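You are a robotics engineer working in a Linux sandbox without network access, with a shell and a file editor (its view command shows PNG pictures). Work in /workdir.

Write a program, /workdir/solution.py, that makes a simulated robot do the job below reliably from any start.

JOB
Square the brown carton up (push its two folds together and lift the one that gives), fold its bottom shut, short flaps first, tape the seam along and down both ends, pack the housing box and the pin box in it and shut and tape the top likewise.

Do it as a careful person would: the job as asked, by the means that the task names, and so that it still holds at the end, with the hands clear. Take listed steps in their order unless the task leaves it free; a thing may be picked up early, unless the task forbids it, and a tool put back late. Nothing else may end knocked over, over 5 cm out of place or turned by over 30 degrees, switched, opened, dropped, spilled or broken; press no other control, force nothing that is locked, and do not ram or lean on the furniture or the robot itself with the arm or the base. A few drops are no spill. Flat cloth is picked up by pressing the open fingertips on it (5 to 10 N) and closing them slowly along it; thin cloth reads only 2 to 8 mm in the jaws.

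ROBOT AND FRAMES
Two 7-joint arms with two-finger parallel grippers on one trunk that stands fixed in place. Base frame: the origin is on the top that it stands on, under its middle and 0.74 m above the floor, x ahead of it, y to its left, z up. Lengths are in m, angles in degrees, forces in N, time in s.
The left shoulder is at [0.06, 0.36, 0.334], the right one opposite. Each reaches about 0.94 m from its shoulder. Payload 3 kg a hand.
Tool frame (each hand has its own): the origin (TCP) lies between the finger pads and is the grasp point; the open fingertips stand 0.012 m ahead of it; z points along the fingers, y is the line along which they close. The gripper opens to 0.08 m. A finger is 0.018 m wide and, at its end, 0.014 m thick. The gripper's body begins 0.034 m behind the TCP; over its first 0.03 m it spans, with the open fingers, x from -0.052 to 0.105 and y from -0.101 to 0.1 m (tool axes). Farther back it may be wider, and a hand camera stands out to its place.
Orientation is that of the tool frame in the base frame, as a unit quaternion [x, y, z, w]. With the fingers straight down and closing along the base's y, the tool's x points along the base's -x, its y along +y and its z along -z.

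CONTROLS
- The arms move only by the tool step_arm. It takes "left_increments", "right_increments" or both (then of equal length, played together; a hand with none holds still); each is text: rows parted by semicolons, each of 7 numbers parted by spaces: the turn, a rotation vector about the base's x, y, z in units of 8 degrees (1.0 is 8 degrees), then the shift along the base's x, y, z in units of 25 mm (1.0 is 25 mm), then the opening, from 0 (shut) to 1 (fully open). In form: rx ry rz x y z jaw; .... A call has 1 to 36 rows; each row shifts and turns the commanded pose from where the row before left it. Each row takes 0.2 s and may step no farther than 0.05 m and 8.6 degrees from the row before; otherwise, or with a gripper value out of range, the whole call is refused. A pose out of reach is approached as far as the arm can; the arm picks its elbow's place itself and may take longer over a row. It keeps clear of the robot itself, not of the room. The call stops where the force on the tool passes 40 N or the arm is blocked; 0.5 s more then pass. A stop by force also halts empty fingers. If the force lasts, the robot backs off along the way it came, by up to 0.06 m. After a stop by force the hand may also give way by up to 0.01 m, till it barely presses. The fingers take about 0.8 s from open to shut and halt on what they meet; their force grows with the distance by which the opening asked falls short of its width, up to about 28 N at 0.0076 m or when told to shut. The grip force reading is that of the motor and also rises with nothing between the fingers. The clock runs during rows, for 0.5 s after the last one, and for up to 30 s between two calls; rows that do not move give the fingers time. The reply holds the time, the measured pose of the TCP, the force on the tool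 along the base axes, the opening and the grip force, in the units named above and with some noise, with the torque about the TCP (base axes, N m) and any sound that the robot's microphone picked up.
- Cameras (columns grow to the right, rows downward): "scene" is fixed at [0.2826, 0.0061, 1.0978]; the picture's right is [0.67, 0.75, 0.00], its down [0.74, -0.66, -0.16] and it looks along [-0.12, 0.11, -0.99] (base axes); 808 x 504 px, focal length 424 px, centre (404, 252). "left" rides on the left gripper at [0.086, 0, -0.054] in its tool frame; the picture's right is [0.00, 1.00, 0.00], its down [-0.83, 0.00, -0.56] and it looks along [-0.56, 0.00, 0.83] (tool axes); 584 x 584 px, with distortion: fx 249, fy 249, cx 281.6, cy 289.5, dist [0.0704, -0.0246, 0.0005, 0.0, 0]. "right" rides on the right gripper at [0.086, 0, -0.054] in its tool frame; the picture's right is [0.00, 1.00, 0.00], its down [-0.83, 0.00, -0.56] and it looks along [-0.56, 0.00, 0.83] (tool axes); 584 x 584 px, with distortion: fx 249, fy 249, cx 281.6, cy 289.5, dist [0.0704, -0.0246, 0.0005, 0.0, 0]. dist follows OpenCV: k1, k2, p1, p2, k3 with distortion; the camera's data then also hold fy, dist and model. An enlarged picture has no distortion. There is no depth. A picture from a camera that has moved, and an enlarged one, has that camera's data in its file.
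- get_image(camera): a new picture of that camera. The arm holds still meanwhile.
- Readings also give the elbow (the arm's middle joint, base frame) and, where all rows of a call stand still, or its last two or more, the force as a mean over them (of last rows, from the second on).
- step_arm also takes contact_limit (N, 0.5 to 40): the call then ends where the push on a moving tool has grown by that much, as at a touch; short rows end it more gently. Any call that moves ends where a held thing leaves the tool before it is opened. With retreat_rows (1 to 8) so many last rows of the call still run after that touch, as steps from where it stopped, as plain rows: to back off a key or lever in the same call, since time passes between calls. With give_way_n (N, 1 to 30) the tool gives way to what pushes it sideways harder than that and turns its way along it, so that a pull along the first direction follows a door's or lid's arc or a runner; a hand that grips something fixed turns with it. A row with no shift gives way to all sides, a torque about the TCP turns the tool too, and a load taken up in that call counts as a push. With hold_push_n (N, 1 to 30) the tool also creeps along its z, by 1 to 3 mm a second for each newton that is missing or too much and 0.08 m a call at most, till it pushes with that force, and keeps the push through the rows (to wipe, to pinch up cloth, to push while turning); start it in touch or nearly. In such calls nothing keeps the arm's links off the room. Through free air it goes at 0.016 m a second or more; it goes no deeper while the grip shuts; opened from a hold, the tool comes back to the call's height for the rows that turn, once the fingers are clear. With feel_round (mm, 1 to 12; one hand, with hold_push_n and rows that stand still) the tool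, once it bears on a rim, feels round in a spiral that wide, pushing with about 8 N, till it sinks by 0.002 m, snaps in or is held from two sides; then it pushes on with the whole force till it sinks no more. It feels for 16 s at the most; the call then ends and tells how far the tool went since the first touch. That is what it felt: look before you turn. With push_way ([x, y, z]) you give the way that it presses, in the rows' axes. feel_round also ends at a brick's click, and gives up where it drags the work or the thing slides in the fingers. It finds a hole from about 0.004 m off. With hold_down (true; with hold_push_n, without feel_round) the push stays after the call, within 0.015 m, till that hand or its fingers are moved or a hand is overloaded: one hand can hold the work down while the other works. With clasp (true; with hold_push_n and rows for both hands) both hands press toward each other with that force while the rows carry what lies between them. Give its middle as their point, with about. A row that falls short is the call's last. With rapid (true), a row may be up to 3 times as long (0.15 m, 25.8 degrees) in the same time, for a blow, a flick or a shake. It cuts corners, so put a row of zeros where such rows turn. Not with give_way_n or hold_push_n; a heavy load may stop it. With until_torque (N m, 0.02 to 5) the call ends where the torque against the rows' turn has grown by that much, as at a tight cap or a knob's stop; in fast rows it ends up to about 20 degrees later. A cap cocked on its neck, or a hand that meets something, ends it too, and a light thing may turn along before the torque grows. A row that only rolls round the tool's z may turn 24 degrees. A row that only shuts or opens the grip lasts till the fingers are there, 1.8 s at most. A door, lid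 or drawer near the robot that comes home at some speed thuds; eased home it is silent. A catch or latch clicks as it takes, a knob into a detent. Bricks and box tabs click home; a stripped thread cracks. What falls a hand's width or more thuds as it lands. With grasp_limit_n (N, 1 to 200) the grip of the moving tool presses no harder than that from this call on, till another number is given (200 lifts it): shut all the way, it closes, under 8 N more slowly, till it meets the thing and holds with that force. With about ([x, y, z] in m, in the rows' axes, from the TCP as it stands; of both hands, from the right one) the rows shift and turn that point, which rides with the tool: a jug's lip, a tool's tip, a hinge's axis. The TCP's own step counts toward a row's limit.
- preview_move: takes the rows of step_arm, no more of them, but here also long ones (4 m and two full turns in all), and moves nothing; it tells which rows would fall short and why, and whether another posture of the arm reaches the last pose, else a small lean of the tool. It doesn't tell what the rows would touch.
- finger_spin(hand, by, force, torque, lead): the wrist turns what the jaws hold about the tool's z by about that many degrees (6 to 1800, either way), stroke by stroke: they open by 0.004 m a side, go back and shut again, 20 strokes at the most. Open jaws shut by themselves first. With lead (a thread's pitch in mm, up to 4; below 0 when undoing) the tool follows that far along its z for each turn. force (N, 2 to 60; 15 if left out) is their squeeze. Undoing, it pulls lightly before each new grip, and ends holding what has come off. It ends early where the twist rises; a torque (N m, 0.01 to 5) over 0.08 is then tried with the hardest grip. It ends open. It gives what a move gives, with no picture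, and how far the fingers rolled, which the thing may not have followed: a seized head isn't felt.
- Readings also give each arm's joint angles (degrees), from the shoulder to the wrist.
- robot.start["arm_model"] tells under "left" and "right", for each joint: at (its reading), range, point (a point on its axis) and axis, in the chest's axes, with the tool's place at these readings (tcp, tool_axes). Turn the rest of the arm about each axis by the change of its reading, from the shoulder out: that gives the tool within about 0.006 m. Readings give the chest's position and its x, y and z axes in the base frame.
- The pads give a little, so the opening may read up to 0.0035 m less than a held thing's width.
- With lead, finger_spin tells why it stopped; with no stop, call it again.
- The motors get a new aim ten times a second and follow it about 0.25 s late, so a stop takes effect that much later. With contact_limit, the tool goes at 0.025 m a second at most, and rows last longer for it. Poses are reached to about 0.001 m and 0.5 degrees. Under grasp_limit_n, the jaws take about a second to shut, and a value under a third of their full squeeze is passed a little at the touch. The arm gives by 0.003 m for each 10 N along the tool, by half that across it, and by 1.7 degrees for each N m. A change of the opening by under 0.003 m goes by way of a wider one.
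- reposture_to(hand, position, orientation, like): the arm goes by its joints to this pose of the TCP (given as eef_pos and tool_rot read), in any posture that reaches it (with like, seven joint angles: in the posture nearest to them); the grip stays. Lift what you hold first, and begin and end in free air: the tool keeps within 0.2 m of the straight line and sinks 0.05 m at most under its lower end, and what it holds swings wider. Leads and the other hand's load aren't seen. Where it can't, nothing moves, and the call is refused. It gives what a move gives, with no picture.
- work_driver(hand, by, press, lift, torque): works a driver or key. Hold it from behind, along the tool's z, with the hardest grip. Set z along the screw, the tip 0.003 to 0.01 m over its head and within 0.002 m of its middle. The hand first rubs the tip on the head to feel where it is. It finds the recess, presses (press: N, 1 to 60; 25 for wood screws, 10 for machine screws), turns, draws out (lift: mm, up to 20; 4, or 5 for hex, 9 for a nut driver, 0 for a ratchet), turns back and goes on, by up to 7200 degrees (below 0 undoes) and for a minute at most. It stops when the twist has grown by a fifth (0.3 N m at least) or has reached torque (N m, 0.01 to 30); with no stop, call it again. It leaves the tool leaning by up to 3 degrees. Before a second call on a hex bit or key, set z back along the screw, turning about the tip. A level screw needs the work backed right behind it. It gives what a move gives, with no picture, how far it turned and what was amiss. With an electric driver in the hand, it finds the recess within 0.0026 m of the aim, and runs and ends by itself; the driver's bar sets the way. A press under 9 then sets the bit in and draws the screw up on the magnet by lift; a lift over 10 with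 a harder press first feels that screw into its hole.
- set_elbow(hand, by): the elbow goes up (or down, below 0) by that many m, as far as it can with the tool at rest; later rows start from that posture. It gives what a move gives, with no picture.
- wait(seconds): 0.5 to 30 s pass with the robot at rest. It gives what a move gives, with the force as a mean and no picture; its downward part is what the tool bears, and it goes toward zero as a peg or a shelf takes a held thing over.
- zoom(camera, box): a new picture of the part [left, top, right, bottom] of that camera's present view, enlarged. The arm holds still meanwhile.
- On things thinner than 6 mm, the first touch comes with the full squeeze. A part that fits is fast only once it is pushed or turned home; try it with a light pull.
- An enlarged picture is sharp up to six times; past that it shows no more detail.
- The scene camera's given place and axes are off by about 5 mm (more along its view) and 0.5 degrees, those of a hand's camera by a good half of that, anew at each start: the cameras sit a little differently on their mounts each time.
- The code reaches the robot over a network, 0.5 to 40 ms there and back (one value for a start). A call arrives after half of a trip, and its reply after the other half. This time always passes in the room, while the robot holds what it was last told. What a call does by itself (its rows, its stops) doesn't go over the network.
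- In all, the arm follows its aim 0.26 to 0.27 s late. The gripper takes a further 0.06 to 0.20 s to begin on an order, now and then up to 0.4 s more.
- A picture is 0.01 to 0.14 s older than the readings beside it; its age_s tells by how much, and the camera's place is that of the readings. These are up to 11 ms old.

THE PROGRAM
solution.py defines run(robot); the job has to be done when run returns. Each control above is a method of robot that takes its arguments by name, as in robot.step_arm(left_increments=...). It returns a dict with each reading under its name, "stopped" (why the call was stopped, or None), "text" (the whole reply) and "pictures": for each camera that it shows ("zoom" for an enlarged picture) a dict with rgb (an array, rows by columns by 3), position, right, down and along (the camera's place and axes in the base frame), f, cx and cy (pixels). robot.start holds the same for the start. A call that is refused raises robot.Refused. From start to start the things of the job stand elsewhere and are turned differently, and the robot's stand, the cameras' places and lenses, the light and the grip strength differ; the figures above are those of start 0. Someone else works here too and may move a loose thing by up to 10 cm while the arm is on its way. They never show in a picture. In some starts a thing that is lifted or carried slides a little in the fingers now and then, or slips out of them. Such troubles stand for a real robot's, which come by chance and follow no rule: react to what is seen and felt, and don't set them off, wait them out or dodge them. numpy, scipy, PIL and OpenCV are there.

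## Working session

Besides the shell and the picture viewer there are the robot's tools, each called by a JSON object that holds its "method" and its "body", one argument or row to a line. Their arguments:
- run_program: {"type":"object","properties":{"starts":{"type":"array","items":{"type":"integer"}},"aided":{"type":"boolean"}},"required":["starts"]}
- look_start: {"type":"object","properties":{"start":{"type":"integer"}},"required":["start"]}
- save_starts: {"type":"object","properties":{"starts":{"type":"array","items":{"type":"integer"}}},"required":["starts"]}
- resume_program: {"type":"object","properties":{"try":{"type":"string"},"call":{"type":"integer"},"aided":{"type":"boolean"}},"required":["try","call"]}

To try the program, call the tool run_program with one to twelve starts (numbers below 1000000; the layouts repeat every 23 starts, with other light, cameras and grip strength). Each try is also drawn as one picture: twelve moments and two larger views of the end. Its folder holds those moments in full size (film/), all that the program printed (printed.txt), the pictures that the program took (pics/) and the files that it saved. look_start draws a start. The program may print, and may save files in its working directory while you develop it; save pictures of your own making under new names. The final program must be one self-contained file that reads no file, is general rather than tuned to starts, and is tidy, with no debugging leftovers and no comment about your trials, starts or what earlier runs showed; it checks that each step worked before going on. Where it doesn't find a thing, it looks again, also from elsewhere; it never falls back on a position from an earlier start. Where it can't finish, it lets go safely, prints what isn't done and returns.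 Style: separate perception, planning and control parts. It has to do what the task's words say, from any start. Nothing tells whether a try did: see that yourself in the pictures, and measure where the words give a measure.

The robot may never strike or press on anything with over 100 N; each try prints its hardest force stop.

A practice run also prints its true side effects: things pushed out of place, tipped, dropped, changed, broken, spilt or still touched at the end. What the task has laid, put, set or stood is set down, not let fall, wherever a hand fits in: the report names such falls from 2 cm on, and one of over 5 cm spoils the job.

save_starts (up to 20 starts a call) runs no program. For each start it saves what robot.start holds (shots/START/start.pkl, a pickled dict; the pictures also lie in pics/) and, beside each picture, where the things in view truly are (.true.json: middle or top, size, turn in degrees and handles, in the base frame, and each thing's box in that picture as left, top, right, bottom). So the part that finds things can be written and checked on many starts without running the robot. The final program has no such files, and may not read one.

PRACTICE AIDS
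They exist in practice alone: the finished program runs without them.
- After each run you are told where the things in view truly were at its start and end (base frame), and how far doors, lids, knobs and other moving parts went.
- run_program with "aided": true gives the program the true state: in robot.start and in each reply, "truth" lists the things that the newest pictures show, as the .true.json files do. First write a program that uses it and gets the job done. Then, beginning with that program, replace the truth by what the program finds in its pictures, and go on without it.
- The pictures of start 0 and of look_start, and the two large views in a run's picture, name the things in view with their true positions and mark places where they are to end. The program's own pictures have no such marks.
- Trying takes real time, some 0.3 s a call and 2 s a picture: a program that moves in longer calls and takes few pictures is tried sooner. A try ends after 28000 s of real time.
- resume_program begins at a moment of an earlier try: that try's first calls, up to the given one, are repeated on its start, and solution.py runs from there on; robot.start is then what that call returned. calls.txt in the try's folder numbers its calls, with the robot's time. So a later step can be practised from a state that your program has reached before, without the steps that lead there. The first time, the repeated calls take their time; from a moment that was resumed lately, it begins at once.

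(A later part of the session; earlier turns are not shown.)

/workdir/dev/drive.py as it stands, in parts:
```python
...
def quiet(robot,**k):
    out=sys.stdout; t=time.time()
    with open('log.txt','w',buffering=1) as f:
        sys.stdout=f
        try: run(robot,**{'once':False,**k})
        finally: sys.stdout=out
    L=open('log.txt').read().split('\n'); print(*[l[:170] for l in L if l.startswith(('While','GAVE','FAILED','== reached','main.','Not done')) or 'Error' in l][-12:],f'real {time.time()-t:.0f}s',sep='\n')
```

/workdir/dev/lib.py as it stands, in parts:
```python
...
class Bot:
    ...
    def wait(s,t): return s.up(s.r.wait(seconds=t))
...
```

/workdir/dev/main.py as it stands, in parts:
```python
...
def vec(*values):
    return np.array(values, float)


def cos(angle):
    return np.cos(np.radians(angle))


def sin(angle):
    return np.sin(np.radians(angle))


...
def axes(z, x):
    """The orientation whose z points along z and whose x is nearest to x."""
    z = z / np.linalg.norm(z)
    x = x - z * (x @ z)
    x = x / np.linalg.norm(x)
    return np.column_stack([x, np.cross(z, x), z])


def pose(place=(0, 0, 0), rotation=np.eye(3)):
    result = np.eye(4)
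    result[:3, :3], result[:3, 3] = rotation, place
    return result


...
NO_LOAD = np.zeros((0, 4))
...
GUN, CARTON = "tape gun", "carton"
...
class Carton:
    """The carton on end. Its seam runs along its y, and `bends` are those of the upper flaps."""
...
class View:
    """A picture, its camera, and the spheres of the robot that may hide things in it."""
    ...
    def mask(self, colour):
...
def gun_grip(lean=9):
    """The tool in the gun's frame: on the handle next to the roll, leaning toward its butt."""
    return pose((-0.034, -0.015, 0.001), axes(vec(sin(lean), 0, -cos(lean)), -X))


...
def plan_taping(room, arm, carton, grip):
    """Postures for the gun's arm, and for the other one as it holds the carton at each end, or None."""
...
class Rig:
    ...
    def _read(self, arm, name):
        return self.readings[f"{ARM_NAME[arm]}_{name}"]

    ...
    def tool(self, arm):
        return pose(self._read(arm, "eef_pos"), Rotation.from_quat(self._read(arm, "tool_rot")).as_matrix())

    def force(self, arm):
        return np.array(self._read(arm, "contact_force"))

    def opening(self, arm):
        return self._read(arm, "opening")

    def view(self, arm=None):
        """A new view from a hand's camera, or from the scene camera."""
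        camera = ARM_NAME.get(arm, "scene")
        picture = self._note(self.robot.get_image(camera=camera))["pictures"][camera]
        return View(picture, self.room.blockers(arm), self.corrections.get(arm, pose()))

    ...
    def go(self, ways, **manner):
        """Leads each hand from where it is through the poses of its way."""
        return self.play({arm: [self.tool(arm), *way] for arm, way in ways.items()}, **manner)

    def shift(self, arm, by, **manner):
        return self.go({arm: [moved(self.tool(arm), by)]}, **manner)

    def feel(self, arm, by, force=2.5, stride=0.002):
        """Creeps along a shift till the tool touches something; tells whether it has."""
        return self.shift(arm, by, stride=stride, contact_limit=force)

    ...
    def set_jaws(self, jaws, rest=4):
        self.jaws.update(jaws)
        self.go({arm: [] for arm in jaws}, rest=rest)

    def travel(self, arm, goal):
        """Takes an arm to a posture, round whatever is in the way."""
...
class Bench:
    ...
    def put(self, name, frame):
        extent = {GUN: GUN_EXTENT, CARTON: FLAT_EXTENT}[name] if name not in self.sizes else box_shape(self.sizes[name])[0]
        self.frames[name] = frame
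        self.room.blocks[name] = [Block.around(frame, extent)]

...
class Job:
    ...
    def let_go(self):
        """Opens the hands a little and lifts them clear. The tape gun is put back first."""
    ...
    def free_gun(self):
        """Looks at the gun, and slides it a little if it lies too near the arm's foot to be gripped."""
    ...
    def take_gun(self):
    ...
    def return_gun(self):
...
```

{"method": "run_program", "body": {
  "starts": [38,25,30,51,57,63,72,82],
  "aided": true
}}

```text
start 38: the program ran to its end; ended at 95 s after 57 calls; force stops 0; side effects: none; picture: runs/085_start38/film.png
truly, at the start (base frame, m): housing box middle [0.043, 0.199, 0.015], turned -159.0 degrees; brown carton inside top [0.124, -0.112, 0.089], turned -80.0 degrees; pin box middle [0.192, 0.217, 0.02], turned -22.0 degrees; clipboard middle [0.5, 0.38, 0.009], turned -84.0 degrees; leaflet middle [0.49, -0.091, 0.133], turned -76.0 degrees
truly, at the end (base frame, m): brown carton middle [0.168, -0.104, 0.002], turned -80.0 degrees; housing box middle [0.043, 0.199, 0.015], turned -159.0 degrees; brown carton inside top [0.124, -0.112, 0.089], turned -80.0 degrees; pin box middle [0.192, 0.217, 0.02], turned -22.0 degrees
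truly, parts that move: brown carton left top flap turns from 90 (shut) to 0 (open) degrees: 0 at the start, 0 to 0 on the way, 0 at the end; brown carton left wall turns from 90 (shut) to 0 (open) degrees: 2 at the start, 2 to 2 on the way, 2 at the end; brown carton front top flap turns from 90 (shut) to 0 (open) degrees: 0 at the start, 0 to 0 on the way, 0 at the end; brown carton left bottom flap turns from 90 (shut) to 0 (open) degrees: 0 at the start, 0 to 0 on the way, 0 at the end; brown carton front bottom flap turns from 90 (shut) to 0 (open) degrees: 0 at the start, 0 to 0 on the way, 0 at the end; brown carton back top flap turns from 90 (shut) to 0 (open) degrees: 0 at the start, 0 to 0 on the way, 0 at the end; brown carton back wall turns from 90 (shut) to 0 (open) degrees: 178 at the start, 178 to 178 on the way, 178 at the end; brown carton back bottom flap turns from 90 (shut) to 0 (open) degrees: 0 at the start, 0 to 0 on the way, 0 at the end
== reached 1 call 33 t 57
real 59s

start 25: the program ran to its end; ended at 104 s after 62 calls; force stops 0; side effects: none; picture: runs/085_start25/film.png
truly, at the start (base frame, m): housing box middle [0.092, 0.176, 0.015], turned 35.0 degrees; brown carton inside top [0.09, -0.165, 0.089], turned -90.0 degrees; pin box middle [0.215, 0.147, 0.02], turned -77.0 degrees; leaflet middle [0.529, -0.25, 0.133], turned -90.0 degrees; brown carton back top flap middle [0.229, -0.335, 0.012], turned to 0.0 degrees (shut 90.0, open 0.0); brown carton back wall middle [0.135, -0.335, 0.012], turned to 178.0 degrees (shut 90.0, open 0.0); red tape gun middle [0.164, -0.586, 0.029], turned 10.0 degrees; brown carton front top flap middle [0.229, -0.165, 0.002], turned to 0.0 degrees (shut 90.0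, open 0.0); brown carton left top flap middle [0.225, -0.13, 0.009], turned to 0.0 degrees (shut 90.0, open 0.0); brown carton back bottom flap middle [0.041, -0.335, 0.012], turned to 0.0 degrees (shut 90.0, open 0.0); brown carton left wall middle [0.135, -0.13, 0.009], turned to 2.0 degrees (shut 90.0, open 0.0)
truly, at the end (base frame, m): brown carton middle [0.135, -0.165, 0.002], turned -90.0 degrees; housing box middle [0.092, 0.176, 0.015], turned 35.0 degrees; brown carton inside top [0.09, -0.165, 0.089], turned -90.0 degrees; pin box middle [0.215, 0.147, 0.02], turned -77.0 degrees
truly, parts that move: brown carton back top flap turns from 90 (shut) to 0 (open) degrees: 0 at the start, 0 to 0 on the way, 0 at the end; brown carton back wall turns from 90 (shut) to 0 (open) degrees: 178 at the start, 178 to 178 on the way, 178 at the end; brown carton front top flap turns from 90 (shut) to 0 (open) degrees: 0 at the start, 0 to 0 on the way, 0 at the end; brown carton left top flap turns from 90 (shut) to 0 (open) degrees: 0 at the start, 0 to 0 on the way, 0 at the end; brown carton back bottom flap turns from 90 (shut) to 0 (open) degrees: 0 at the start, 0 to 0 on the way, 0 at the end; brown carton left wall turns from 90 (shut) to 0 (open) degrees: 2 at the start, 2 to 2 on the way, 2 at the end; brown carton left bottom flap turns from 90 (shut) to 0 (open) degrees: 0 at the start, 0 to 0 on the way, 0 at the end; brown carton front bottom flap turns from 90 (shut) to 0 (open) degrees: 0 at the start, 0 to 0 on the way, 0 at the end
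== reached 1 call 35 t 61
real 64s

start 30: the program ran to its end; ended at 107 s after 62 calls; force stops 0; side effects: none; picture: runs/085_start30/film.png
truly, at the start (base frame, m): housing box middle [0.198, -0.205, 0.015], turned 14.0 degrees; brown carton inside top [0.16, 0.115, 0.089], turned 90.0 degrees; pin box middle [0.045, -0.175, 0.02], turned 105.0 degrees; brown carton back bottom flap middle [0.209, 0.285, 0.012], turned to 0.0 degrees (shut 90.0, open 0.0)
truly, at the end (base frame, m): brown carton middle [0.115, 0.115, 0.002], turned 90.0 degrees; housing box middle [0.198, -0.205, 0.015], turned 14.0 degrees; brown carton inside top [0.16, 0.115, 0.089], turned 90.0 degrees; pin box middle [0.045, -0.175, 0.02], turned 105.0 degrees
truly, parts that move: brown carton back bottom flap turns from 90 (shut) to 0 (open) degrees: 0 at the start, 0 to 0 on the way, 0 at the end; brown carton left bottom flap turns from 90 (shut) to 0 (open) degrees: 0 at the start, 0 to 0 on the way, 0 at the end; brown carton front bottom flap turns from 90 (shut) to 0 (open) degrees: 0 at the start, 0 to 0 on the way, 0 at the end; brown carton left wall turns from 90 (shut) to 0 (open) degrees: 2 at the start, 2 to 2 on the way, 2 at the end; brown carton left top flap turns from 90 (shut) to 0 (open) degrees: 0 at the start, 0 to 0 on the way, 0 at the end; brown carton front top flap turns from 90 (shut) to 0 (open) degrees: 0 at the start, 0 to 0 on the way, 0 at the end; brown carton back wall turns from 90 (shut) to 0 (open) degrees: 178 at the start, 178 to 178 on the way, 178 at the end; brown carton back top flap turns from 90 (shut) to 0 (open) degrees: 0 at the start, 0 to 0 on the way, 0 at the end
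== reached 1 call 34 t 60
real 65s

start 51: the program ran to its end; ended at 99 s after 58 calls; force stops 0; side effects: none; picture: runs/085_start51/film.png
truly, at the start (base frame, m): housing box middle [0.067, 0.124, 0.015], turned -100.0 degrees; brown carton inside top [0.1, -0.174, 0.089], turned -89.0 degrees; pin box middle [0.343, 0.045, 0.02], turned -138.0 degrees; red tape gun middle [0.243, -0.574, 0.029], turned -3.0 degrees; leaflet middle [0.523, -0.193, 0.133], turned -91.0 degrees; brown carton right top flap middle [0.237, -0.377, 0.005], turned to -0.0 degrees (shut 90.0, open 0.0); brown carton back top flap middle [0.24, -0.342, 0.012], turned to 0.0 degrees (shut 90.0, open 0.0); brown carton back wall middle [0.147, -0.343, 0.012], turned to 178.0 degrees (shut 90.0, open 0.0); clipboard middle [0.5, 0.28, 0.009], turned -84.0 degrees
truly, at the end (base frame, m): brown carton middle [0.144, -0.173, 0.002], turned -89.0 degrees; housing box middle [0.067, 0.124, 0.015], turned -100.0 degrees; brown carton inside top [0.1, -0.174, 0.089], turned -89.0 degrees; pin box middle [0.343, 0.045, 0.02], turned -138.0 degrees
truly, parts that move: brown carton right top flap turns from 90 (shut) to 0 (open) degrees: -0 at the start, -0 to -0 on the way, -0 at the end; brown carton back top flap turns from 90 (shut) to 0 (open) degrees: 0 at the start, 0 to 0 on the way, 0 at the end; brown carton back wall turns from 90 (shut) to 0 (open) degrees: 178 at the start, 178 to 178 on the way, 178 at the end; brown carton left top flap turns from 90 (shut) to 0 (open) degrees: 0 at the start, 0 to 0 on the way, 0 at the end; brown carton front top flap turns from 90 (shut) to 0 (open) degrees: 0 at the start, 0 to 0 on the way, 0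 at the end; brown carton left wall turns from 90 (shut) to 0 (open) degrees: 2 at the start, 2 to 2 on the way, 2 at the end; brown carton left bottom flap turns from 90 (shut) to 0 (open) degrees: 0 at the start, 0 to 0 on the way, 0 at the end; brown carton front bottom flap turns from 90 (shut) to 0 (open) degrees: 0 at the start, 0 to 0 on the way, 0 at the end
== reached 1 call 33 t 59
real 58s

start 57: the program ran to its end; ended at 103 s after 60 calls; force stops 0; side effects: none; picture: runs/085_start57/film.png
truly, at the start (base frame, m): housing box middle [0.047, 0.132, 0.015], turned -116.0 degrees; brown carton inside top [0.159, -0.106, 0.089], turned -77.0 degrees; pin box middle [0.181, 0.184, 0.02], turned 161.0 degrees; clipboard middle [0.5, 0.38, 0.009], turned -84.0 degrees; leaflet middle [0.471, -0.053, 0.133], turned -87.0 degrees; brown carton back top flap middle [0.332, -0.239, 0.012], turned to 0.0 degrees (shut 90.0, open 0.0); brown carton back wall middle [0.241, -0.261, 0.012], turned to 178.0 degrees (shut 90.0, open 0.0); brown carton front top flap middle [0.293, -0.074, 0.002], turned to 0.0 degrees (shut 90.0, open 0.0); brown carton left top flap middle [0.282, -0.041, 0.009], turned to 0.0 degrees (shut 90.0, open 0.0)
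truly, at the end (base frame, m): brown carton middle [0.202, -0.095, 0.002], turned -77.0 degrees; housing box middle [0.047, 0.132, 0.015], turned -116.0 degrees; brown carton inside top [0.159, -0.106, 0.089], turned -77.0 degrees; pin box middle [0.181, 0.184, 0.02], turned 161.0 degrees
truly, parts that move: brown carton back top flap turns from 90 (shut) to 0 (open) degrees: 0 at the start, 0 to 0 on the way, 0 at the end; brown carton back wall turns from 90 (shut) to 0 (open) degrees: 178 at the start, 178 to 178 on the way, 178 at the end; brown carton front top flap turns from 90 (shut) to 0 (open) degrees: 0 at the start, 0 to 0 on the way, 0 at the end; brown carton left top flap turns from 90 (shut) to 0 (open) degrees: 0 at the start, 0 to 0 on the way, 0 at the end; brown carton left wall turns from 90 (shut) to 0 (open) degrees: 2 at the start, 2 to 2 on the way, 2 at the end; brown carton left bottom flap turns from 90 (shut) to 0 (open) degrees: 0 at the start, 0 to 0 on the way, 0 at the end; brown carton front bottom flap turns from 90 (shut) to 0 (open) degrees: 0 at the start, 0 to 0 on the way, 0 at the end; brown carton back bottom flap turns from 90 (shut) to 0 (open) degrees: 0 at the start, 0 to 0 on the way, 0 at the end
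== reached 1 call 34 t 62
real 63s

start 63: the program ran to its end; ended at 105 s after 63 calls; force stops 0; side effects: none; picture: runs/085_start63/film.png
truly, at the start (base frame, m): housing box middle [0.164, -0.151, 0.015], turned 116.0 degrees; brown carton inside top [0.16, 0.115, 0.089], turned 90.0 degrees; pin box middle [0.038, -0.199, 0.02], turned 83.0 degrees
truly, at the end (base frame, m): brown carton middle [0.115, 0.115, 0.002], turned 90.0 degrees; housing box middle [0.164, -0.151, 0.015], turned 116.0 degrees; brown carton inside top [0.16, 0.115, 0.089], turned 90.0 degrees; pin box middle [0.038, -0.199, 0.02], turned 83.0 degrees
truly, parts that move: brown carton left bottom flap turns from 90 (shut) to 0 (open) degrees: 0 at the start, 0 to 0 on the way, 0 at the end; brown carton front bottom flap turns from 90 (shut) to 0 (open) degrees: 0 at the start, 0 to 0 on the way, 0 at the end; brown carton left wall turns from 90 (shut) to 0 (open) degrees: 2 at the start, 2 to 2 on the way, 2 at the end; brown carton left top flap turns from 90 (shut) to 0 (open) degrees: 0 at the start, 0 to 0 on the way, 0 at the end; brown carton front top flap turns from 90 (shut) to 0 (open) degrees: 0 at the start, 0 to 0 on the way, 0 at the end; brown carton back bottom flap turns from 90 (shut) to 0 (open) degrees: 0 at the start, 0 to 0 on the way, 0 at the end; brown carton back wall turns from 90 (shut) to 0 (open) degrees: 178 at the start, 178 to 178 on the way, 178 at the end; brown carton right wall turns from 90 (shut) to 0 (open) degrees: 2 at the start, 2 to 2 on the way, 2 at the end
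== reached 1 call 34 t 58
real 62s

start 72: the program ran to its end; ended at 94 s after 57 calls; force stops 0; side effects: none; picture: runs/085_start72/film.png
truly, at the start (base frame, m): housing box middle [0.066, 0.174, 0.015], turned 157.0 degrees; brown carton inside top [0.101, -0.061, 0.089], turned -100.0 degrees; pin box middle [0.243, 0.132, 0.02], turned -16.0 degrees; leaflet middle [0.559, -0.073, 0.133], turned -87.0 degrees; clipboard middle [0.5, 0.38, 0.009], turned -84.0 degrees; brown carton front top flap middle [0.237, -0.084, 0.002], turned to 0.0 degrees (shut 90.0, open 0.0); brown carton left top flap middle [0.239, -0.049, 0.009], turned to 0.0 degrees (shut 90.0, open 0.0); brown carton back top flap middle [0.209, -0.252, 0.012], turned to 0.0 degrees (shut 90.0, open 0.0); red tape gun middle [0.279, -0.459, 0.029], turned 4.0 degrees
truly, at the end (base frame, m): brown carton middle [0.145, -0.069, 0.002], turned -100.0 degrees; housing box middle [0.066, 0.174, 0.015], turned 157.0 degrees; brown carton inside top [0.101, -0.061, 0.089], turned -100.0 degrees; pin box middle [0.243, 0.132, 0.02], turned -16.0 degrees
truly, parts that move: brown carton front top flap turns from 90 (shut) to 0 (open) degrees: 0 at the start, 0 to 0 on the way, 0 at the end; brown carton left top flap turns from 90 (shut) to 0 (open) degrees: 0 at the start, 0 to 0 on the way, 0 at the end; brown carton back top flap turns from 90 (shut) to 0 (open) degrees: 0 at the start, 0 to 0 on the way, 0 at the end; brown carton left wall turns from 90 (shut) to 0 (open) degrees: 2 at the start, 2 to 2 on the way, 2 at the end; brown carton left bottom flap turns from 90 (shut) to 0 (open) degrees: 0 at the start, 0 to 0 on the way, 0 at the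 end; brown carton front bottom flap turns from 90 (shut) to 0 (open) degrees: 0 at the start, 0 to 0 on the way, 0 at the end; brown carton back wall turns from 90 (shut) to 0 (open) degrees: 178 at the start, 178 to 178 on the way, 178 at the end; brown carton back bottom flap turns from 90 (shut) to 0 (open) degrees: 0 at the start, 0 to 0 on the way, 0 at the end
== reached 1 call 33 t 57
real 60s

start 82: the program ran to its end; ended at 104 s after 62 calls; force stops 0; side effects: none; picture: runs/085_start82/film.png
truly, at the start (base frame, m): housing box middle [0.233, 0.171, 0.015], turned -90.0 degrees; brown carton inside top [0.084, -0.088, 0.089], turned -86.0 degrees; pin box middle [0.039, 0.197, 0.02], turned 114.0 degrees; leaflet middle [0.453, -0.284, 0.133], turned -93.0 degrees; clipboard middle [0.5, 0.38, 0.009], turned -84.0 degrees; brown carton back top flap middle [0.235, -0.247, 0.012], turned to 0.0 degrees (shut 90.0, open 0.0)
truly, at the end (base frame, m): brown carton middle [0.129, -0.084, 0.002], turned -86.0 degrees; housing box middle [0.233, 0.171, 0.015], turned -90.0 degrees; brown carton inside top [0.084, -0.088, 0.089], turned -86.0 degrees; pin box middle [0.039, 0.197, 0.02], turned 114.0 degrees
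truly, parts that move: brown carton back top flap turns from 90 (shut) to 0 (open) degrees: 0 at the start, 0 to 0 on the way, 0 at the end; brown carton left top flap turns from 90 (shut) to 0 (open) degrees: 0 at the start, 0 to 0 on the way, 0 at the end; brown carton front top flap turns from 90 (shut) to 0 (open) degrees: 0 at the start, 0 to 0 on the way, 0 at the end; brown carton left wall turns from 90 (shut) to 0 (open) degrees: 2 at the start, 2 to 2 on the way, 2 at the end; brown carton left bottom flap turns from 90 (shut) to 0 (open) degrees: 0 at the start, 0 to 0 on the way, 0 at the end; brown carton front bottom flap turns from 90 (shut) to 0 (open) degrees: 0 at the start, 0 to 0 on the way, 0 at the end; brown carton back wall turns from 90 (shut) to 0 (open) degrees: 178 at the start, 178 to 178 on the way, 178 at the end; brown carton back bottom flap turns from 90 (shut) to 0 (open) degrees: 0 at the start, 0 to 0 on the way, 0 at the end
== reached 1 call 33 t 57
real 62s
```

```bash
cd /workdir; for d in runs/085_*; do echo $d; grep -E "^(corr|ERR|While)" $d/log.txt | tr '\n' ';' | sed 's/ERR//g; s/  */ /g'; echo; done
```

```text
runs/085_start25
corr 1 [ 0.6 -0.7 -0.5] [0.13 0.1 0.02];corr -1 [0.7 1.5 1. ] [-0.25 0.14 -0.03]; 1 carton [nan nan] [nan nan]; 1 pin box [-1.2 -1.8] [0.2 0.1]; -1 tape gun [-2.5 -2.5] [ 1.2 -1. ]; -1 carton [nan nan] [nan nan]; -1 pin box [1.9 5. ] [0.4 1.3]; grip 1 32.7; grip -1 34.5;
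runs/085_start30
corr 1 [-0.2 -1.7 -1.1] [ 0.27 0.03 -0.1 ];corr -1 [1.4 0.5 0.4] [-0.09 0.19 0.04]; 1 tape gun [-3.9 -1.7] [-1.3 1.1]; 1 carton [nan nan] [nan nan]; 1 pin box [-2.2 -2.8] [0.5 0.2]; -1 carton [nan nan] [nan nan]; -1 pin box [-3.6 -0. ] [-0.8 1. ]; grip 1 28.6; grip -1 27.2;
runs/085_start38
corr 1 [-0.3 -0.1 -0.1] [ 0.02 -0.03 -0.02];corr -1 [-1.6 3.5 2.4] [-0.56 -0.07 -0.27]; 1 carton [nan nan] [nan nan]; 1 pin box [0.7 1.1] [1. 1.5]; -1 tape gun [-10.3 -3.7] [-2.7 0. ]; -1 carton [nan nan] [nan nan]; -1 pin box [ 7.7 -1.7] [-0.6 1. ]; grip 1 20.7; grip -1 21.3;
runs/085_start51
corr 1 [2. 1.4 1. ] [-0.26 0.29 0.13];corr -1 [-1.6 -2.1 -1.4] [ 0.37 -0.21 -0.12]; 1 carton [nan nan] [nan nan]; 1 pin box [-4.6 3.9] [-0.4 0.3]; -1 tape gun [ 6.8 -3.7] [ 0.7 -2.2]; -1 carton [nan nan] [nan nan]; -1 pin box [-4.7 1.2] [ 1.4 -0.3]; grip 1 27.3; grip -1 28.7;
runs/085_start57
corr 1 [0.9 0.9 0.6] [-0.14 0.09 0.09];corr -1 [-0.7 0.9 0.6] [-0.15 -0.07 -0.08]; 1 carton [nan nan] [nan nan]; 1 pin box [ 2.6 -2.5] [ 0.8 -0.5]; -1 tape gun [-2.7 -2.4] [-1.3 -0.2]; -1 carton [nan nan] [nan nan]; -1 pin box [ 1.7 -0.7] [-0.6 0.6]; grip 1 25.7; grip -1 25.9;
runs/085_start63
corr 1 [-0.5 -0.8 -0.5] [ 0.13 -0.04 -0.06];corr -1 [1.6 2.5 1.7] [-0.42 0.3 -0.04]; 1 tape gun [-2.2 0.7] [-1.4 2.7]; 1 carton [nan nan] [nan nan]; 1 pin box [ 0.6 -0.6] [-0.2 1.2]; -1 carton [nan nan] [nan nan]; -1 pin box [-7.8 1.6] [-1.1 -0.1]; grip 1 24.3; grip -1 23.9;
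runs/085_start72
corr 1 [0.4 0.1 0. ] [-0.01 0.06 0.02];corr -1 [-0.7 -1. -0.7] [ 0.17 -0.12 -0. ]; 1 carton [nan nan] [nan nan]; 1 pin box [-2.4 1.1] [-1.7 1.6]; -1 tape gun [0.5 1.1] [-0.2 -1.6]; -1 carton [nan nan] [nan nan]; -1 pin box [-2.4 -2. ] [ 0.1 -0.5]; grip 1 22.1; grip -1 30.2;
runs/085_start82
corr 1 [-0.8 0.1 0.1] [-0.02 -0.11 -0.03];corr -1 [-0.7 0.5 0.4] [-0.09 -0.08 -0.06]; 1 carton [nan nan] [nan nan]; 1 pin box [-2.7 0.5] [-1.5 -0.3]; -1 tape gun [-3. -2.8] [-1.7 -1.5]; -1 carton [nan nan] [nan nan]; -1 pin box [-3.3 -1.7] [-1.9 -0.4]; grip 1 15.5; grip -1 14.7;
```

```bash
cd /workdir
cat > solution.py <<'E'
import sys; sys.path.insert(0,'/workdir/dev'); import drive
import numpy as np
from main import *
def run(robot):
    def extra(job,P):
        rig,arm=job.rig,job.side
        def show(tag):
            v=rig.view(arm); G=rig.tool(arm)@np.linalg.inv(gun_grip()); rig.view()
            print('GUN',tag,'hw %.3f'%drive.main.View.mask(v,'red')[116:292].mean(),G[:3,3].round(3),'o',rig.opening(arm),rig._read(arm,'grasp_force'),'T',rig._read(arm,'wrist_torque'),rig.force(arm),[t for t in P.truth if 'gun' in t['name']])
        job.take_gun(); print('GUN handle',job.handle); show('lifted')
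        robot.wait(seconds=5); show('waited')
        rig.shift(arm,Z*0.1+X*0.05); show('high')
        job.room.blocks['carton']=[]
        plan=plan_taping(job.room,arm,Carton(0.2,0.024*arm,arm-2,0.1365),gun_grip())
        rig.travel(arm,plan.gun.path[0]); show('ready')
        job.return_gun()
    drive.quiet(robot,verbose=True,until=1,extra=extra)
E
```

```text
(no output)
```

{"method": "run_program", "body": {
  "starts": [82,38],
  "aided": true
}}

```text
start 82: the program ran to its end; ended at 135 s after 85 calls; force stops 0; side effects: dp gun is still touched; picture: runs/086_start82/film.png
truly, at the start (base frame, m): housing box middle [0.233, 0.171, 0.015], turned -90.0 degrees; brown carton inside top [0.084, -0.088, 0.089], turned -86.0 degrees; pin box middle [0.039, 0.197, 0.02], turned 114.0 degrees; leaflet middle [0.453, -0.284, 0.133], turned -93.0 degrees; clipboard middle [0.5, 0.38, 0.009], turned -84.0 degrees; brown carton back top flap middle [0.235, -0.247, 0.012], turned to 0.0 degrees (shut 90.0, open 0.0)
truly, at the end (base frame, m): brown carton middle [0.129, -0.084, 0.002], turned -86.0 degrees; housing box middle [0.233, 0.171, 0.015], turned -90.0 degrees; brown carton inside top [0.084, -0.088, 0.089], turned -86.0 degrees; pin box middle [0.039, 0.197, 0.02], turned 114.0 degrees; red tape gun middle [0.092, -0.628, 0.213], turned -39.0 degrees; brown carton back bottom flap middle [0.048, -0.261, 0.012], turned to 0.0 degrees (shut 90.0, open 0.0); brown carton back wall middle [0.142, -0.254, 0.012], turned to 178.0 degrees (shut 90.0, open 0.0)
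truly, parts that move: brown carton back top flap turns from 90 (shut) to 0 (open) degrees: 0 at the start, 0 to 0 on the way, 0 at the end; brown carton left top flap turns from 90 (shut) to 0 (open) degrees: 0 at the start, 0 to 0 on the way, 0 at the end; brown carton front top flap turns from 90 (shut) to 0 (open) degrees: 0 at the start, 0 to 0 on the way, 0 at the end; brown carton left wall turns from 90 (shut) to 0 (open) degrees: 2 at the start, 2 to 2 on the way, 2 at the end; brown carton left bottom flap turns from 90 (shut) to 0 (open) degrees: 0 at the start, 0 to 0 on the way, 0 at the end; brown carton front bottom flap turns from 90 (shut) to 0 (open) degrees: 0 at the start, 0 to 0 on the way, 0 at the end; brown carton right wall turns from 90 (shut) to 0 (open) degrees: 2 at the start, 2 to 2 on the way, 2 at the end; brown carton right top flap turns from 90 (shut) to 0 (open) degrees: -0 at the start, -0 to -0 on the way, -0 at the end
== reached 1 call 33 t 56
FAILED     print(f'   [{s.n}] REFUSED {name} {str(e)[:60]}',*(refusal(kw) if name=='reposture_to' else ())); raise
ValueError: min() iterable argument is empty
real 83s

start 38: the program ran to its end; ended at 94 s after 55 calls; force stops 0; side effects: dp gun is still touched; picture: runs/086_start38/film.png
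truly, at the start (base frame, m): housing box middle [0.043, 0.199, 0.015], turned -159.0 degrees; brown carton inside top [0.124, -0.112, 0.089], turned -80.0 degrees; pin box middle [0.192, 0.217, 0.02], turned -22.0 degrees; clipboard middle [0.5, 0.38, 0.009], turned -84.0 degrees; leaflet middle [0.49, -0.091, 0.133], turned -76.0 degrees
truly, at the end (base frame, m): brown carton middle [0.168, -0.104, 0.002], turned -80.0 degrees; housing box middle [0.043, 0.199, 0.015], turned -159.0 degrees; brown carton inside top [0.124, -0.112, 0.089], turned -80.0 degrees; pin box middle [0.192, 0.217, 0.02], turned -22.0 degrees; red tape gun middle [0.294, -0.491, 0.175], turned 4.0 degrees; brown carton right wall middle [0.202, -0.306, 0.005], turned to 2.0 degrees (shut 90.0, open 0.0); brown carton right top flap middle [0.291, -0.291, 0.005], turned to -0.0 degrees (shut 90.0, open 0.0); brown carton right bottom flap middle [0.114, -0.321, 0.005], turned to -0.0 degrees (shut 90.0, open 0.0); brown carton back wall middle [0.196, -0.272, 0.012], turned to 178.0 degrees (shut 90.0, open 0.0); brown carton back top flap middle [0.289, -0.256, 0.012], turned to 0.0 degrees (shut 90.0, open 0.0); brown carton back bottom flap middle [0.104, -0.287, 0.012], turned to 0.0 degrees (shut 90.0, open 0.0)
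truly, parts that move: brown carton left top flap turns from 90 (shut) to 0 (open) degrees: 0 at the start, 0 to 0 on the way, 0 at the end; brown carton left wall turns from 90 (shut) to 0 (open) degrees: 2 at the start, 2 to 2 on the way, 2 at the end; brown carton front top flap turns from 90 (shut) to 0 (open) degrees: 0 at the start, 0 to 0 on the way, 0 at the end; brown carton left bottom flap turns from 90 (shut) to 0 (open) degrees: 0 at the start, 0 to 0 on the way, 0 at the end; brown carton front bottom flap turns from 90 (shut) to 0 (open) degrees: 0 at the start, 0 to 0 on the way, 0 at the end; brown carton back top flap turns from 90 (shut) to 0 (open) degrees: 0 at the start, 0 to 0 on the way, 0 at the end; brown carton back wall turns from 90 (shut) to 0 (open) degrees: 178 at the start, 178 to 178 on the way, 178 at the end; brown carton right wall turns from 90 (shut) to 0 (open) degrees: 2 at the start, 2 to 2 on the way, 2 at the end
== reached 1 call 33 t 59
FAILED     print(f'   [{s.n}] REFUSED {name} {str(e)[:60]}',*(refusal(kw) if name=='reposture_to' else ())); raise
ValueError: min() iterable argument is empty
real 63s
```

```bash
cd /workdir; for d in runs/086_*; do echo $d; sed -n '/reached 1/,$p' $d/log.txt | cut -c1-420; done
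```

```text
runs/086_start38
== reached 1 call 33 t 59
   [42] r p[0.2102, -0.5098, 0.0751] F[-0.6, 0.3, -0.8] o0.0599 q[-107, 7, 38, 165, -145, -8, 72] 
   [43] r p[0.2104, -0.5103, 0.0294] F[-0.4, 0.3, 1.0] o0.0599 q[-99, 20, 29, 162, -148, 2, 73] {'contact_limit': 6}
   [44] r p[0.2105, -0.5104, 0.0294] F[0.0, 0.1, 0.2] o0.0217 g28 q[-99, 19, 29, 162, -148, 2, 73] 
   [46] r p[0.2098, -0.5072, 0.074] F[-0.7, 0.6, -4.1] o0.0217 g28 q[-107, 7, 38, 166, -145, -8, 73] 
GUN handle 0.35202949875467
   [48|pic12] scene :[0.168, -0.104, 0.002],-80.0 fB:0 fT:0 inside:[0.124, -0.112, 0.089],-80.0 kB:0 kT:0 kW:178 lB:0 lW:2 rB:-0 rT:-0 rW:2
GUN lifted hw 0.353 [ 0.243 -0.49   0.073] o 0.0217 28.1 T [-0.16, 0.23, -0.01] [-0.7  0.6 -4.1] [{'name': 'red tape gun', 'centre': [0.245, -0.488, 0.074], 'size': [0.307, 0.125, 0.058], 'yaw': 4.0, 'tilt': 0, 'foot_top_z': [0.043, 0.104], 'handles': [[0.153, -0.511, 0.073]]}]
   [50|pic14] scene :[0.168, -0.104, 0.002],-80.0 fB:0 fT:0 inside:[0.124, -0.112, 0.089],-80.0 kB:0 kT:0 kW:178 lB:0 lW:2 rB:-0 rT:-0 rW:2
GUN waited hw 0.355 [ 0.243 -0.49   0.073] o 0.0217 28.1 T [-0.16, 0.23, -0.01] [-0.7  0.6 -4.1] [{'name': 'red tape gun', 'centre': [0.245, -0.488, 0.074], 'size': [0.307, 0.125, 0.058], 'yaw': 4.0, 'tilt': 0, 'foot_top_z': [0.044, 0.104], 'handles': [[0.153, -0.511, 0.073]]}]
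   [51] r p[0.259, -0.5104, 0.1751] F[-0.2, 0.1, -3.8] o0.0217 g28 q[-95, -14, 41, 158, -147, -32, 93] 
   [53|pic16] scene :[0.168, -0.104, 0.002],-80.0 inside:[0.124, -0.112, 0.089],-80.0 kB:0 kT:0 kW:178 rB:-0 rT:-0 rW:2
GUN high hw 0.357 [ 0.292 -0.493  0.174] o 0.0217 28.2 T [-0.1, 0.25, -0.02] [-0.2  0.1 -3.8] [{'name': 'red tape gun', 'centre': [0.294, -0.491, 0.175], 'size': [0.307, 0.125, 0.058], 'yaw': 4.0, 'tilt': 0, 'foot_top_z': [0.145, 0.204], 'handles': [[0.202, -0.514, 0.175]]}]
FAILED     print(f'   [{s.n}] REFUSED {name} {str(e)[:60]}',*(refusal(kw) if name=='reposture_to' else ())); raise
                                                       ~~~~~~~^^^^
  File "/workdir/dev/drive.py", line 41, in refusal
    return kw['hand'],a.round().astype(int).tolist(),b.round().astype(int).tolist(),sc.parts(job.room,arm,o),sc.who(job.room,arm,o)
                                                                                    ~~~~~~~~^^^^^^^^^^^^^^^^
  File "/workdir/dev/sc.py", line 18, in parts
    for k,b in room.blocks.items(): d[k]=min(x.gaps(*g(0,18 if k in touch else None)).min() for x in b)
                                         ~~~^^^^^^^^^^^^^^^^^^^^^^^^^^^^^^^^^^^^^^^^^^^^^^^^^^^^^^^^^^^
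ValueError: min() iterable argument is empty

runs/086_start82
== reached 1 call 33 t 56
   [36] plan right 0.21 [-84, -83, 102, 171, 66, 83, -175]
   [46] r p[0.198, -0.4955, 0.1054] F[0.2, 0.3, 1.0] o0.0 g15 q[-86, -77, 101, 171, 63, 77, -172] 
   [47] r p[0.197, -0.4957, 0.0885] F[-1.4, -0.1, 0.4] o0.0 g16 q[-88, -75, 105, 170, 66, 75, -173] {'contact_limit': 10}
   [48] r p[0.1969, -0.4962, 0.0757] F[0.1, -0.5, 0.5] o0.0 g15 q[-90, -75, 108, 170, 68, 74, -173] {'contact_limit': 2.5} stopped in row 8 (right hand): the force on the tool changed by as much as was asked; the commanded pose now lies on the row's line, as far along as the tool got
   [49] r p[0.1969, -0.4962, 0.0756] F[-1.5, 1.5, 8.3] o0.0 g15 q[-90, -75, 108, 170, 68, 74, -173] {'hold_push_n': 8}
   [50] r p[0.2064, -0.5127, 0.0756] F[0.2, 3.0, 8.4] o0.0 g15 q[-95, -76, 108, 167, 68, 72, -175] {'hold_push_n': 8}
   [51] r p[0.2058, -0.5135, 0.1039] F[-0.8, 1.0, 0.3] o0.0 g15 q[-92, -77, 102, 168, 62, 75, -176] 
   [54] plan right 0.35 [-90, -82, 102, 168, 65, 80, -177]
   [57] r p[0.2055, -0.5119, 0.1058] F[-0.2, 0.8, -0.6] o0.0 q[-91, -76, 101, 169, 62, 75, -175] 
   [58] r p[0.206, -0.512, 0.0874] F[-0.2, -0.2, -0.2] o0.0 g15 q[-93, -75, 105, 168, 65, 72, -174] {'contact_limit': 10}
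   [59] r p[0.2057, -0.5122, 0.0756] F[0.4, 0.0, 0.1] o0.0 g16 q[-95, -75, 108, 167, 67, 71, -174] {'contact_limit': 2.5} stopped in row 8 (right hand): the force on the tool changed by as much as was asked; the commanded pose now lies on the row's line, as far along as the tool got
   [60] r p[0.2057, -0.5121, 0.0755] F[-0.5, 0.8, 8.4] o0.0 g16 q[-95, -75, 108, 167, 67, 71, -174] {'hold_push_n': 8}
   [61] r p[0.2154, -0.529, 0.0756] F[-1.9, 1.8, 7.1] o0.0 g15 q[-100, -76, 108, 165, 66, 70, -177] {'hold_push_n': 8}
   [62] r p[0.2164, -0.5292, 0.1038] F[-0.5, -0.1, 0.2] o0.0 q[-97, -77, 102, 166, 61, 73, -177] 
   [71] r p[0.146, -0.574, 0.075] F[-0.2, -0.5, -0.8] o0.06 q[-91, 11, 3, 157, -148, -16, 47] 
   [72] r p[0.1465, -0.5748, 0.03] F[0.5, -0.5, 0.4] o0.06 q[-101, 21, 11, 156, -143, -7, 38] {'contact_limit': 6}
   [73] r p[0.1465, -0.5749, 0.0299] F[-0.1, 0.0, 0.0] o0.0219 g20 q[-102, 21, 11, 156, -143, -7, 38] 
   [75] r p[0.1448, -0.5736, 0.0746] F[0.1, -0.4, -4.4] o0.0219 g20 q[-88, 11, 0, 158, -147, -16, 46] 
GUN handle 0.3512219800747198
   [77|pic14] scene :[0.129, -0.084, 0.002],-86.0 inside:[0.084, -0.088, 0.089],-86.0 kB:0 kT:0 kW:178 rT:-0 rW:2
GUN lifted hw 0.355 [ 0.174 -0.55   0.073] o 0.0219 19.7 T [-0.15, 0.21, 0.0] [ 0.1 -0.4 -4.4] [{'name': 'red tape gun', 'centre': [0.175, -0.548, 0.073], 'size': [0.307, 0.125, 0.058], 'yaw': 15.0, 'tilt': 0, 'foot_top_z': [0.044, 0.103], 'handles': [[0.09, -0.589, 0.074]]}]
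   [79|pic16] scene :[0.129, -0.084, 0.002],-86.0 inside:[0.084, -0.088, 0.089],-86.0 kB:0 kT:0 kW:178 rT:-0 rW:2
GUN waited hw 0.357 [ 0.174 -0.55   0.073] o 0.0219 19.7 T [-0.15, 0.21, 0.0] [ 0.1 -0.4 -4.4] [{'name': 'red tape gun', 'centre': [0.175, -0.548, 0.073], 'size': [0.307, 0.125, 0.058], 'yaw': 15.0, 'tilt': 0, 'foot_top_z': [0.043, 0.103], 'handles': [[0.09, -0.588, 0.074]]}]
   [80] r p[0.1942, -0.574, 0.1752] F[-0.8, 0.1, -3.9] o0.0219 g20 q[-72, -6, 1, 153, -163, -33, 80] 
   [82|pic18] scene :[0.129, -0.084, 0.002],-86.0 inside:[0.084, -0.088, 0.089],-86.0 kB:0 kT:0 kW:178 rT:-0 rW:2
GUN high hw 0.368 [ 0.223 -0.551  0.174] o 0.0219 20.2 T [-0.14, 0.2, -0.03] [-0.8  0.1 -3.9] [{'name': 'red tape gun', 'centre': [0.225, -0.548, 0.174], 'size': [0.307, 0.125, 0.058], 'yaw': 15.0, 'tilt': 0, 'foot_top_z': [0.144, 0.204], 'handles': [[0.139, -0.589, 0.175]]}]
FAILED     print(f'   [{s.n}] REFUSED {name} {str(e)[:60]}',*(refusal(kw) if name=='reposture_to' else ())); raise
                                                       ~~~~~~~^^^^
  File "/workdir/dev/drive.py", line 41, in refusal
    return kw['hand'],a.round().astype(int).tolist(),b.round().astype(int).tolist(),sc.parts(job.room,arm,o),sc.who(job.room,arm,o)
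                                                                                    ~~~~~~~~^^^^^^^^^^^^^^^^
  File "/workdir/dev/sc.py", line 18, in parts
    for k,b in room.blocks.items(): d[k]=min(x.gaps(*g(0,18 if k in touch else None)).min() for x in b)
                                         ~~~^^^^^^^^^^^^^^^^^^^^^^^^^^^^^^^^^^^^^^^^^^^^^^^^^^^^^^^^^^^
ValueError: min() iterable argument is empty
```

```bash
cd /workdir; cat > solution.py <<'E'
import sys; sys.path.insert(0,'/workdir/dev'); import drive,main
import numpy as np
from main import *
def run(robot):
    def extra(job,P):
        rig,arm=job.rig,job.side
        def show(tag):
            v=rig.view(arm); t=[t for t in P.truth if 'gun' in t['name']]
            if not t: rig.view(); t=[t for t in P.truth if 'gun' in t['name']]
            t=t[0]
            print('GUN',tag,'hw %.3f'%v.mask('red')[116:292].mean(),'o',rig.opening(arm),rig._read(arm,'grasp_force'),'T %.2f'%np.linalg.norm(rig._read(arm,'wrist_torque')),rig.force(arm)[2],t['centre'],t['tilt'],t['handles'],rig.tool(arm)[:3,3].round(3))
        frame=job.free_gun()
        cases=[(0.001,9,17),(0.001,9,14),(-0.006,9,14),(-0.006,9,11),(0.001,9,9)] if P.start['right_eef_pos'][0]>0 else []
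        for depth,lean,limit in cases:
            main.gun_grip=lambda: pose((-0.034,-0.015,depth),axes(vec(sin(lean),0,-cos(lean)),-X))
            rig.go({arm:[]},rest=1,grasp_limit_n=limit)
            try:
                job.take_gun(); show(f'{depth} {lean} {limit} lifted')
                rig.shift(arm,Z*0.08,stride=0.02); show('high'); rig.shift(arm,-Z*0.08,stride=0.01)
                rig.feel(arm,-Z*0.055,force=4); rig.set_jaws({arm:0.06},rest=6); rig.shift(arm,Z*0.06)
                job.room.loads[arm]=NO_LOAD; job.bench.put(GUN,frame); job.gun_home=None
            except Trouble as e: print('GUN trouble',e); job.let_go()
    drive.quiet(robot,verbose=True,until=1,extra=extra)
E
```

```text
(no output)
```

{"method": "run_program", "body": {
  "starts": [38],
  "aided": true
}}

```text
start 38: the program ran to its end; ended at 86 s after 50 calls; force stops 0; side effects: dp gun is still touched; picture: runs/087_start38/film.png
truly, at the start (base frame, m): housing box middle [0.043, 0.199, 0.015], turned -159.0 degrees; brown carton inside top [0.124, -0.112, 0.089], turned -80.0 degrees; pin box middle [0.192, 0.217, 0.02], turned -22.0 degrees; clipboard middle [0.5, 0.38, 0.009], turned -84.0 degrees; leaflet middle [0.49, -0.091, 0.133], turned -76.0 degrees
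truly, at the end (base frame, m): brown carton middle [0.168, -0.104, 0.002], turned -80.0 degrees; housing box middle [0.043, 0.199, 0.015], turned -159.0 degrees; brown carton inside top [0.124, -0.112, 0.089], turned -80.0 degrees; pin box middle [0.192, 0.217, 0.02], turned -22.0 degrees; red tape gun middle [0.245, -0.489, 0.075], turned 4.0 degrees; brown carton right wall middle [0.202, -0.306, 0.005], turned to 2.0 degrees (shut 90.0, open 0.0); brown carton right bottom flap middle [0.114, -0.321, 0.005], turned to -0.0 degrees (shut 90.0, open 0.0); brown carton right top flap middle [0.291, -0.291, 0.005], turned to -0.0 degrees (shut 90.0, open 0.0); brown carton back wall middle [0.196, -0.272, 0.012], turned to 178.0 degrees (shut 90.0, open 0.0); brown carton back bottom flap middle [0.104, -0.287, 0.012], turned to 0.0 degrees (shut 90.0, open 0.0); brown carton back top flap middle [0.289, -0.256, 0.012], turned to 0.0 degrees (shut 90.0, open 0.0); brown carton front bottom flap middle [0.075, -0.12, 0.002], turned to 0.0 degrees (shut 90.0, open 0.0); brown carton front top flap middle [0.26, -0.088, 0.002], turned to 0.0 degrees (shut 90.0, open 0.0); brown carton left wall middle [0.162, -0.069, 0.009], turned to 2.0 degrees (shut 90.0, open 0.0)
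truly, parts that move: brown carton left top flap turns from 90 (shut) to 0 (open) degrees: 0 at the start, 0 to 0 on the way, 0 at the end; brown carton left wall turns from 90 (shut) to 0 (open) degrees: 2 at the start, 2 to 2 on the way, 2 at the end; brown carton front top flap turns from 90 (shut) to 0 (open) degrees: 0 at the start, 0 to 0 on the way, 0 at the end; brown carton left bottom flap turns from 90 (shut) to 0 (open) degrees: 0 at the start, 0 to 0 on the way, 0 at the end; brown carton front bottom flap turns from 90 (shut) to 0 (open) degrees: 0 at the start, 0 to 0 on the way, 0 at the end; brown carton back top flap turns from 90 (shut) to 0 (open) degrees: 0 at the start, 0 to 0 on the way, 0 at the end; brown carton back wall turns from 90 (shut) to 0 (open) degrees: 178 at the start, 178 to 178 on the way, 178 at the end; brown carton right wall turns from 90 (shut) to 0 (open) degrees: 2 at the start, 2 to 2 on the way, 2 at the end
== reached 1 call 33 t 59
FAILED     except Trouble as e: print('GUN trouble',e); job.let_go()
AttributeError: 'NoneType' object has no attribute 'frame'
real 48s
```

```bash
cd /workdir; for d in runs/087_*; do echo $d; sed -n '/reached 1/,$p' $d/log.txt | grep -E "GUN|FAIL|Error|held" | cut -c1-220; done
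```

```text
runs/087_start38
GUN 0.001 9 17 lifted hw 0.623 o 0.0218 15.9 T 0.25 -3.6 [0.245, -0.488, 0.068] 10 [[0.154, -0.512, 0.084]] [ 0.212 -0.508  0.075]
GUN trouble an arm fell short of its aim
FAILED     except Trouble as e: print('GUN trouble',e); job.let_go()
AttributeError: 'NoneType' object has no attribute 'frame'
```

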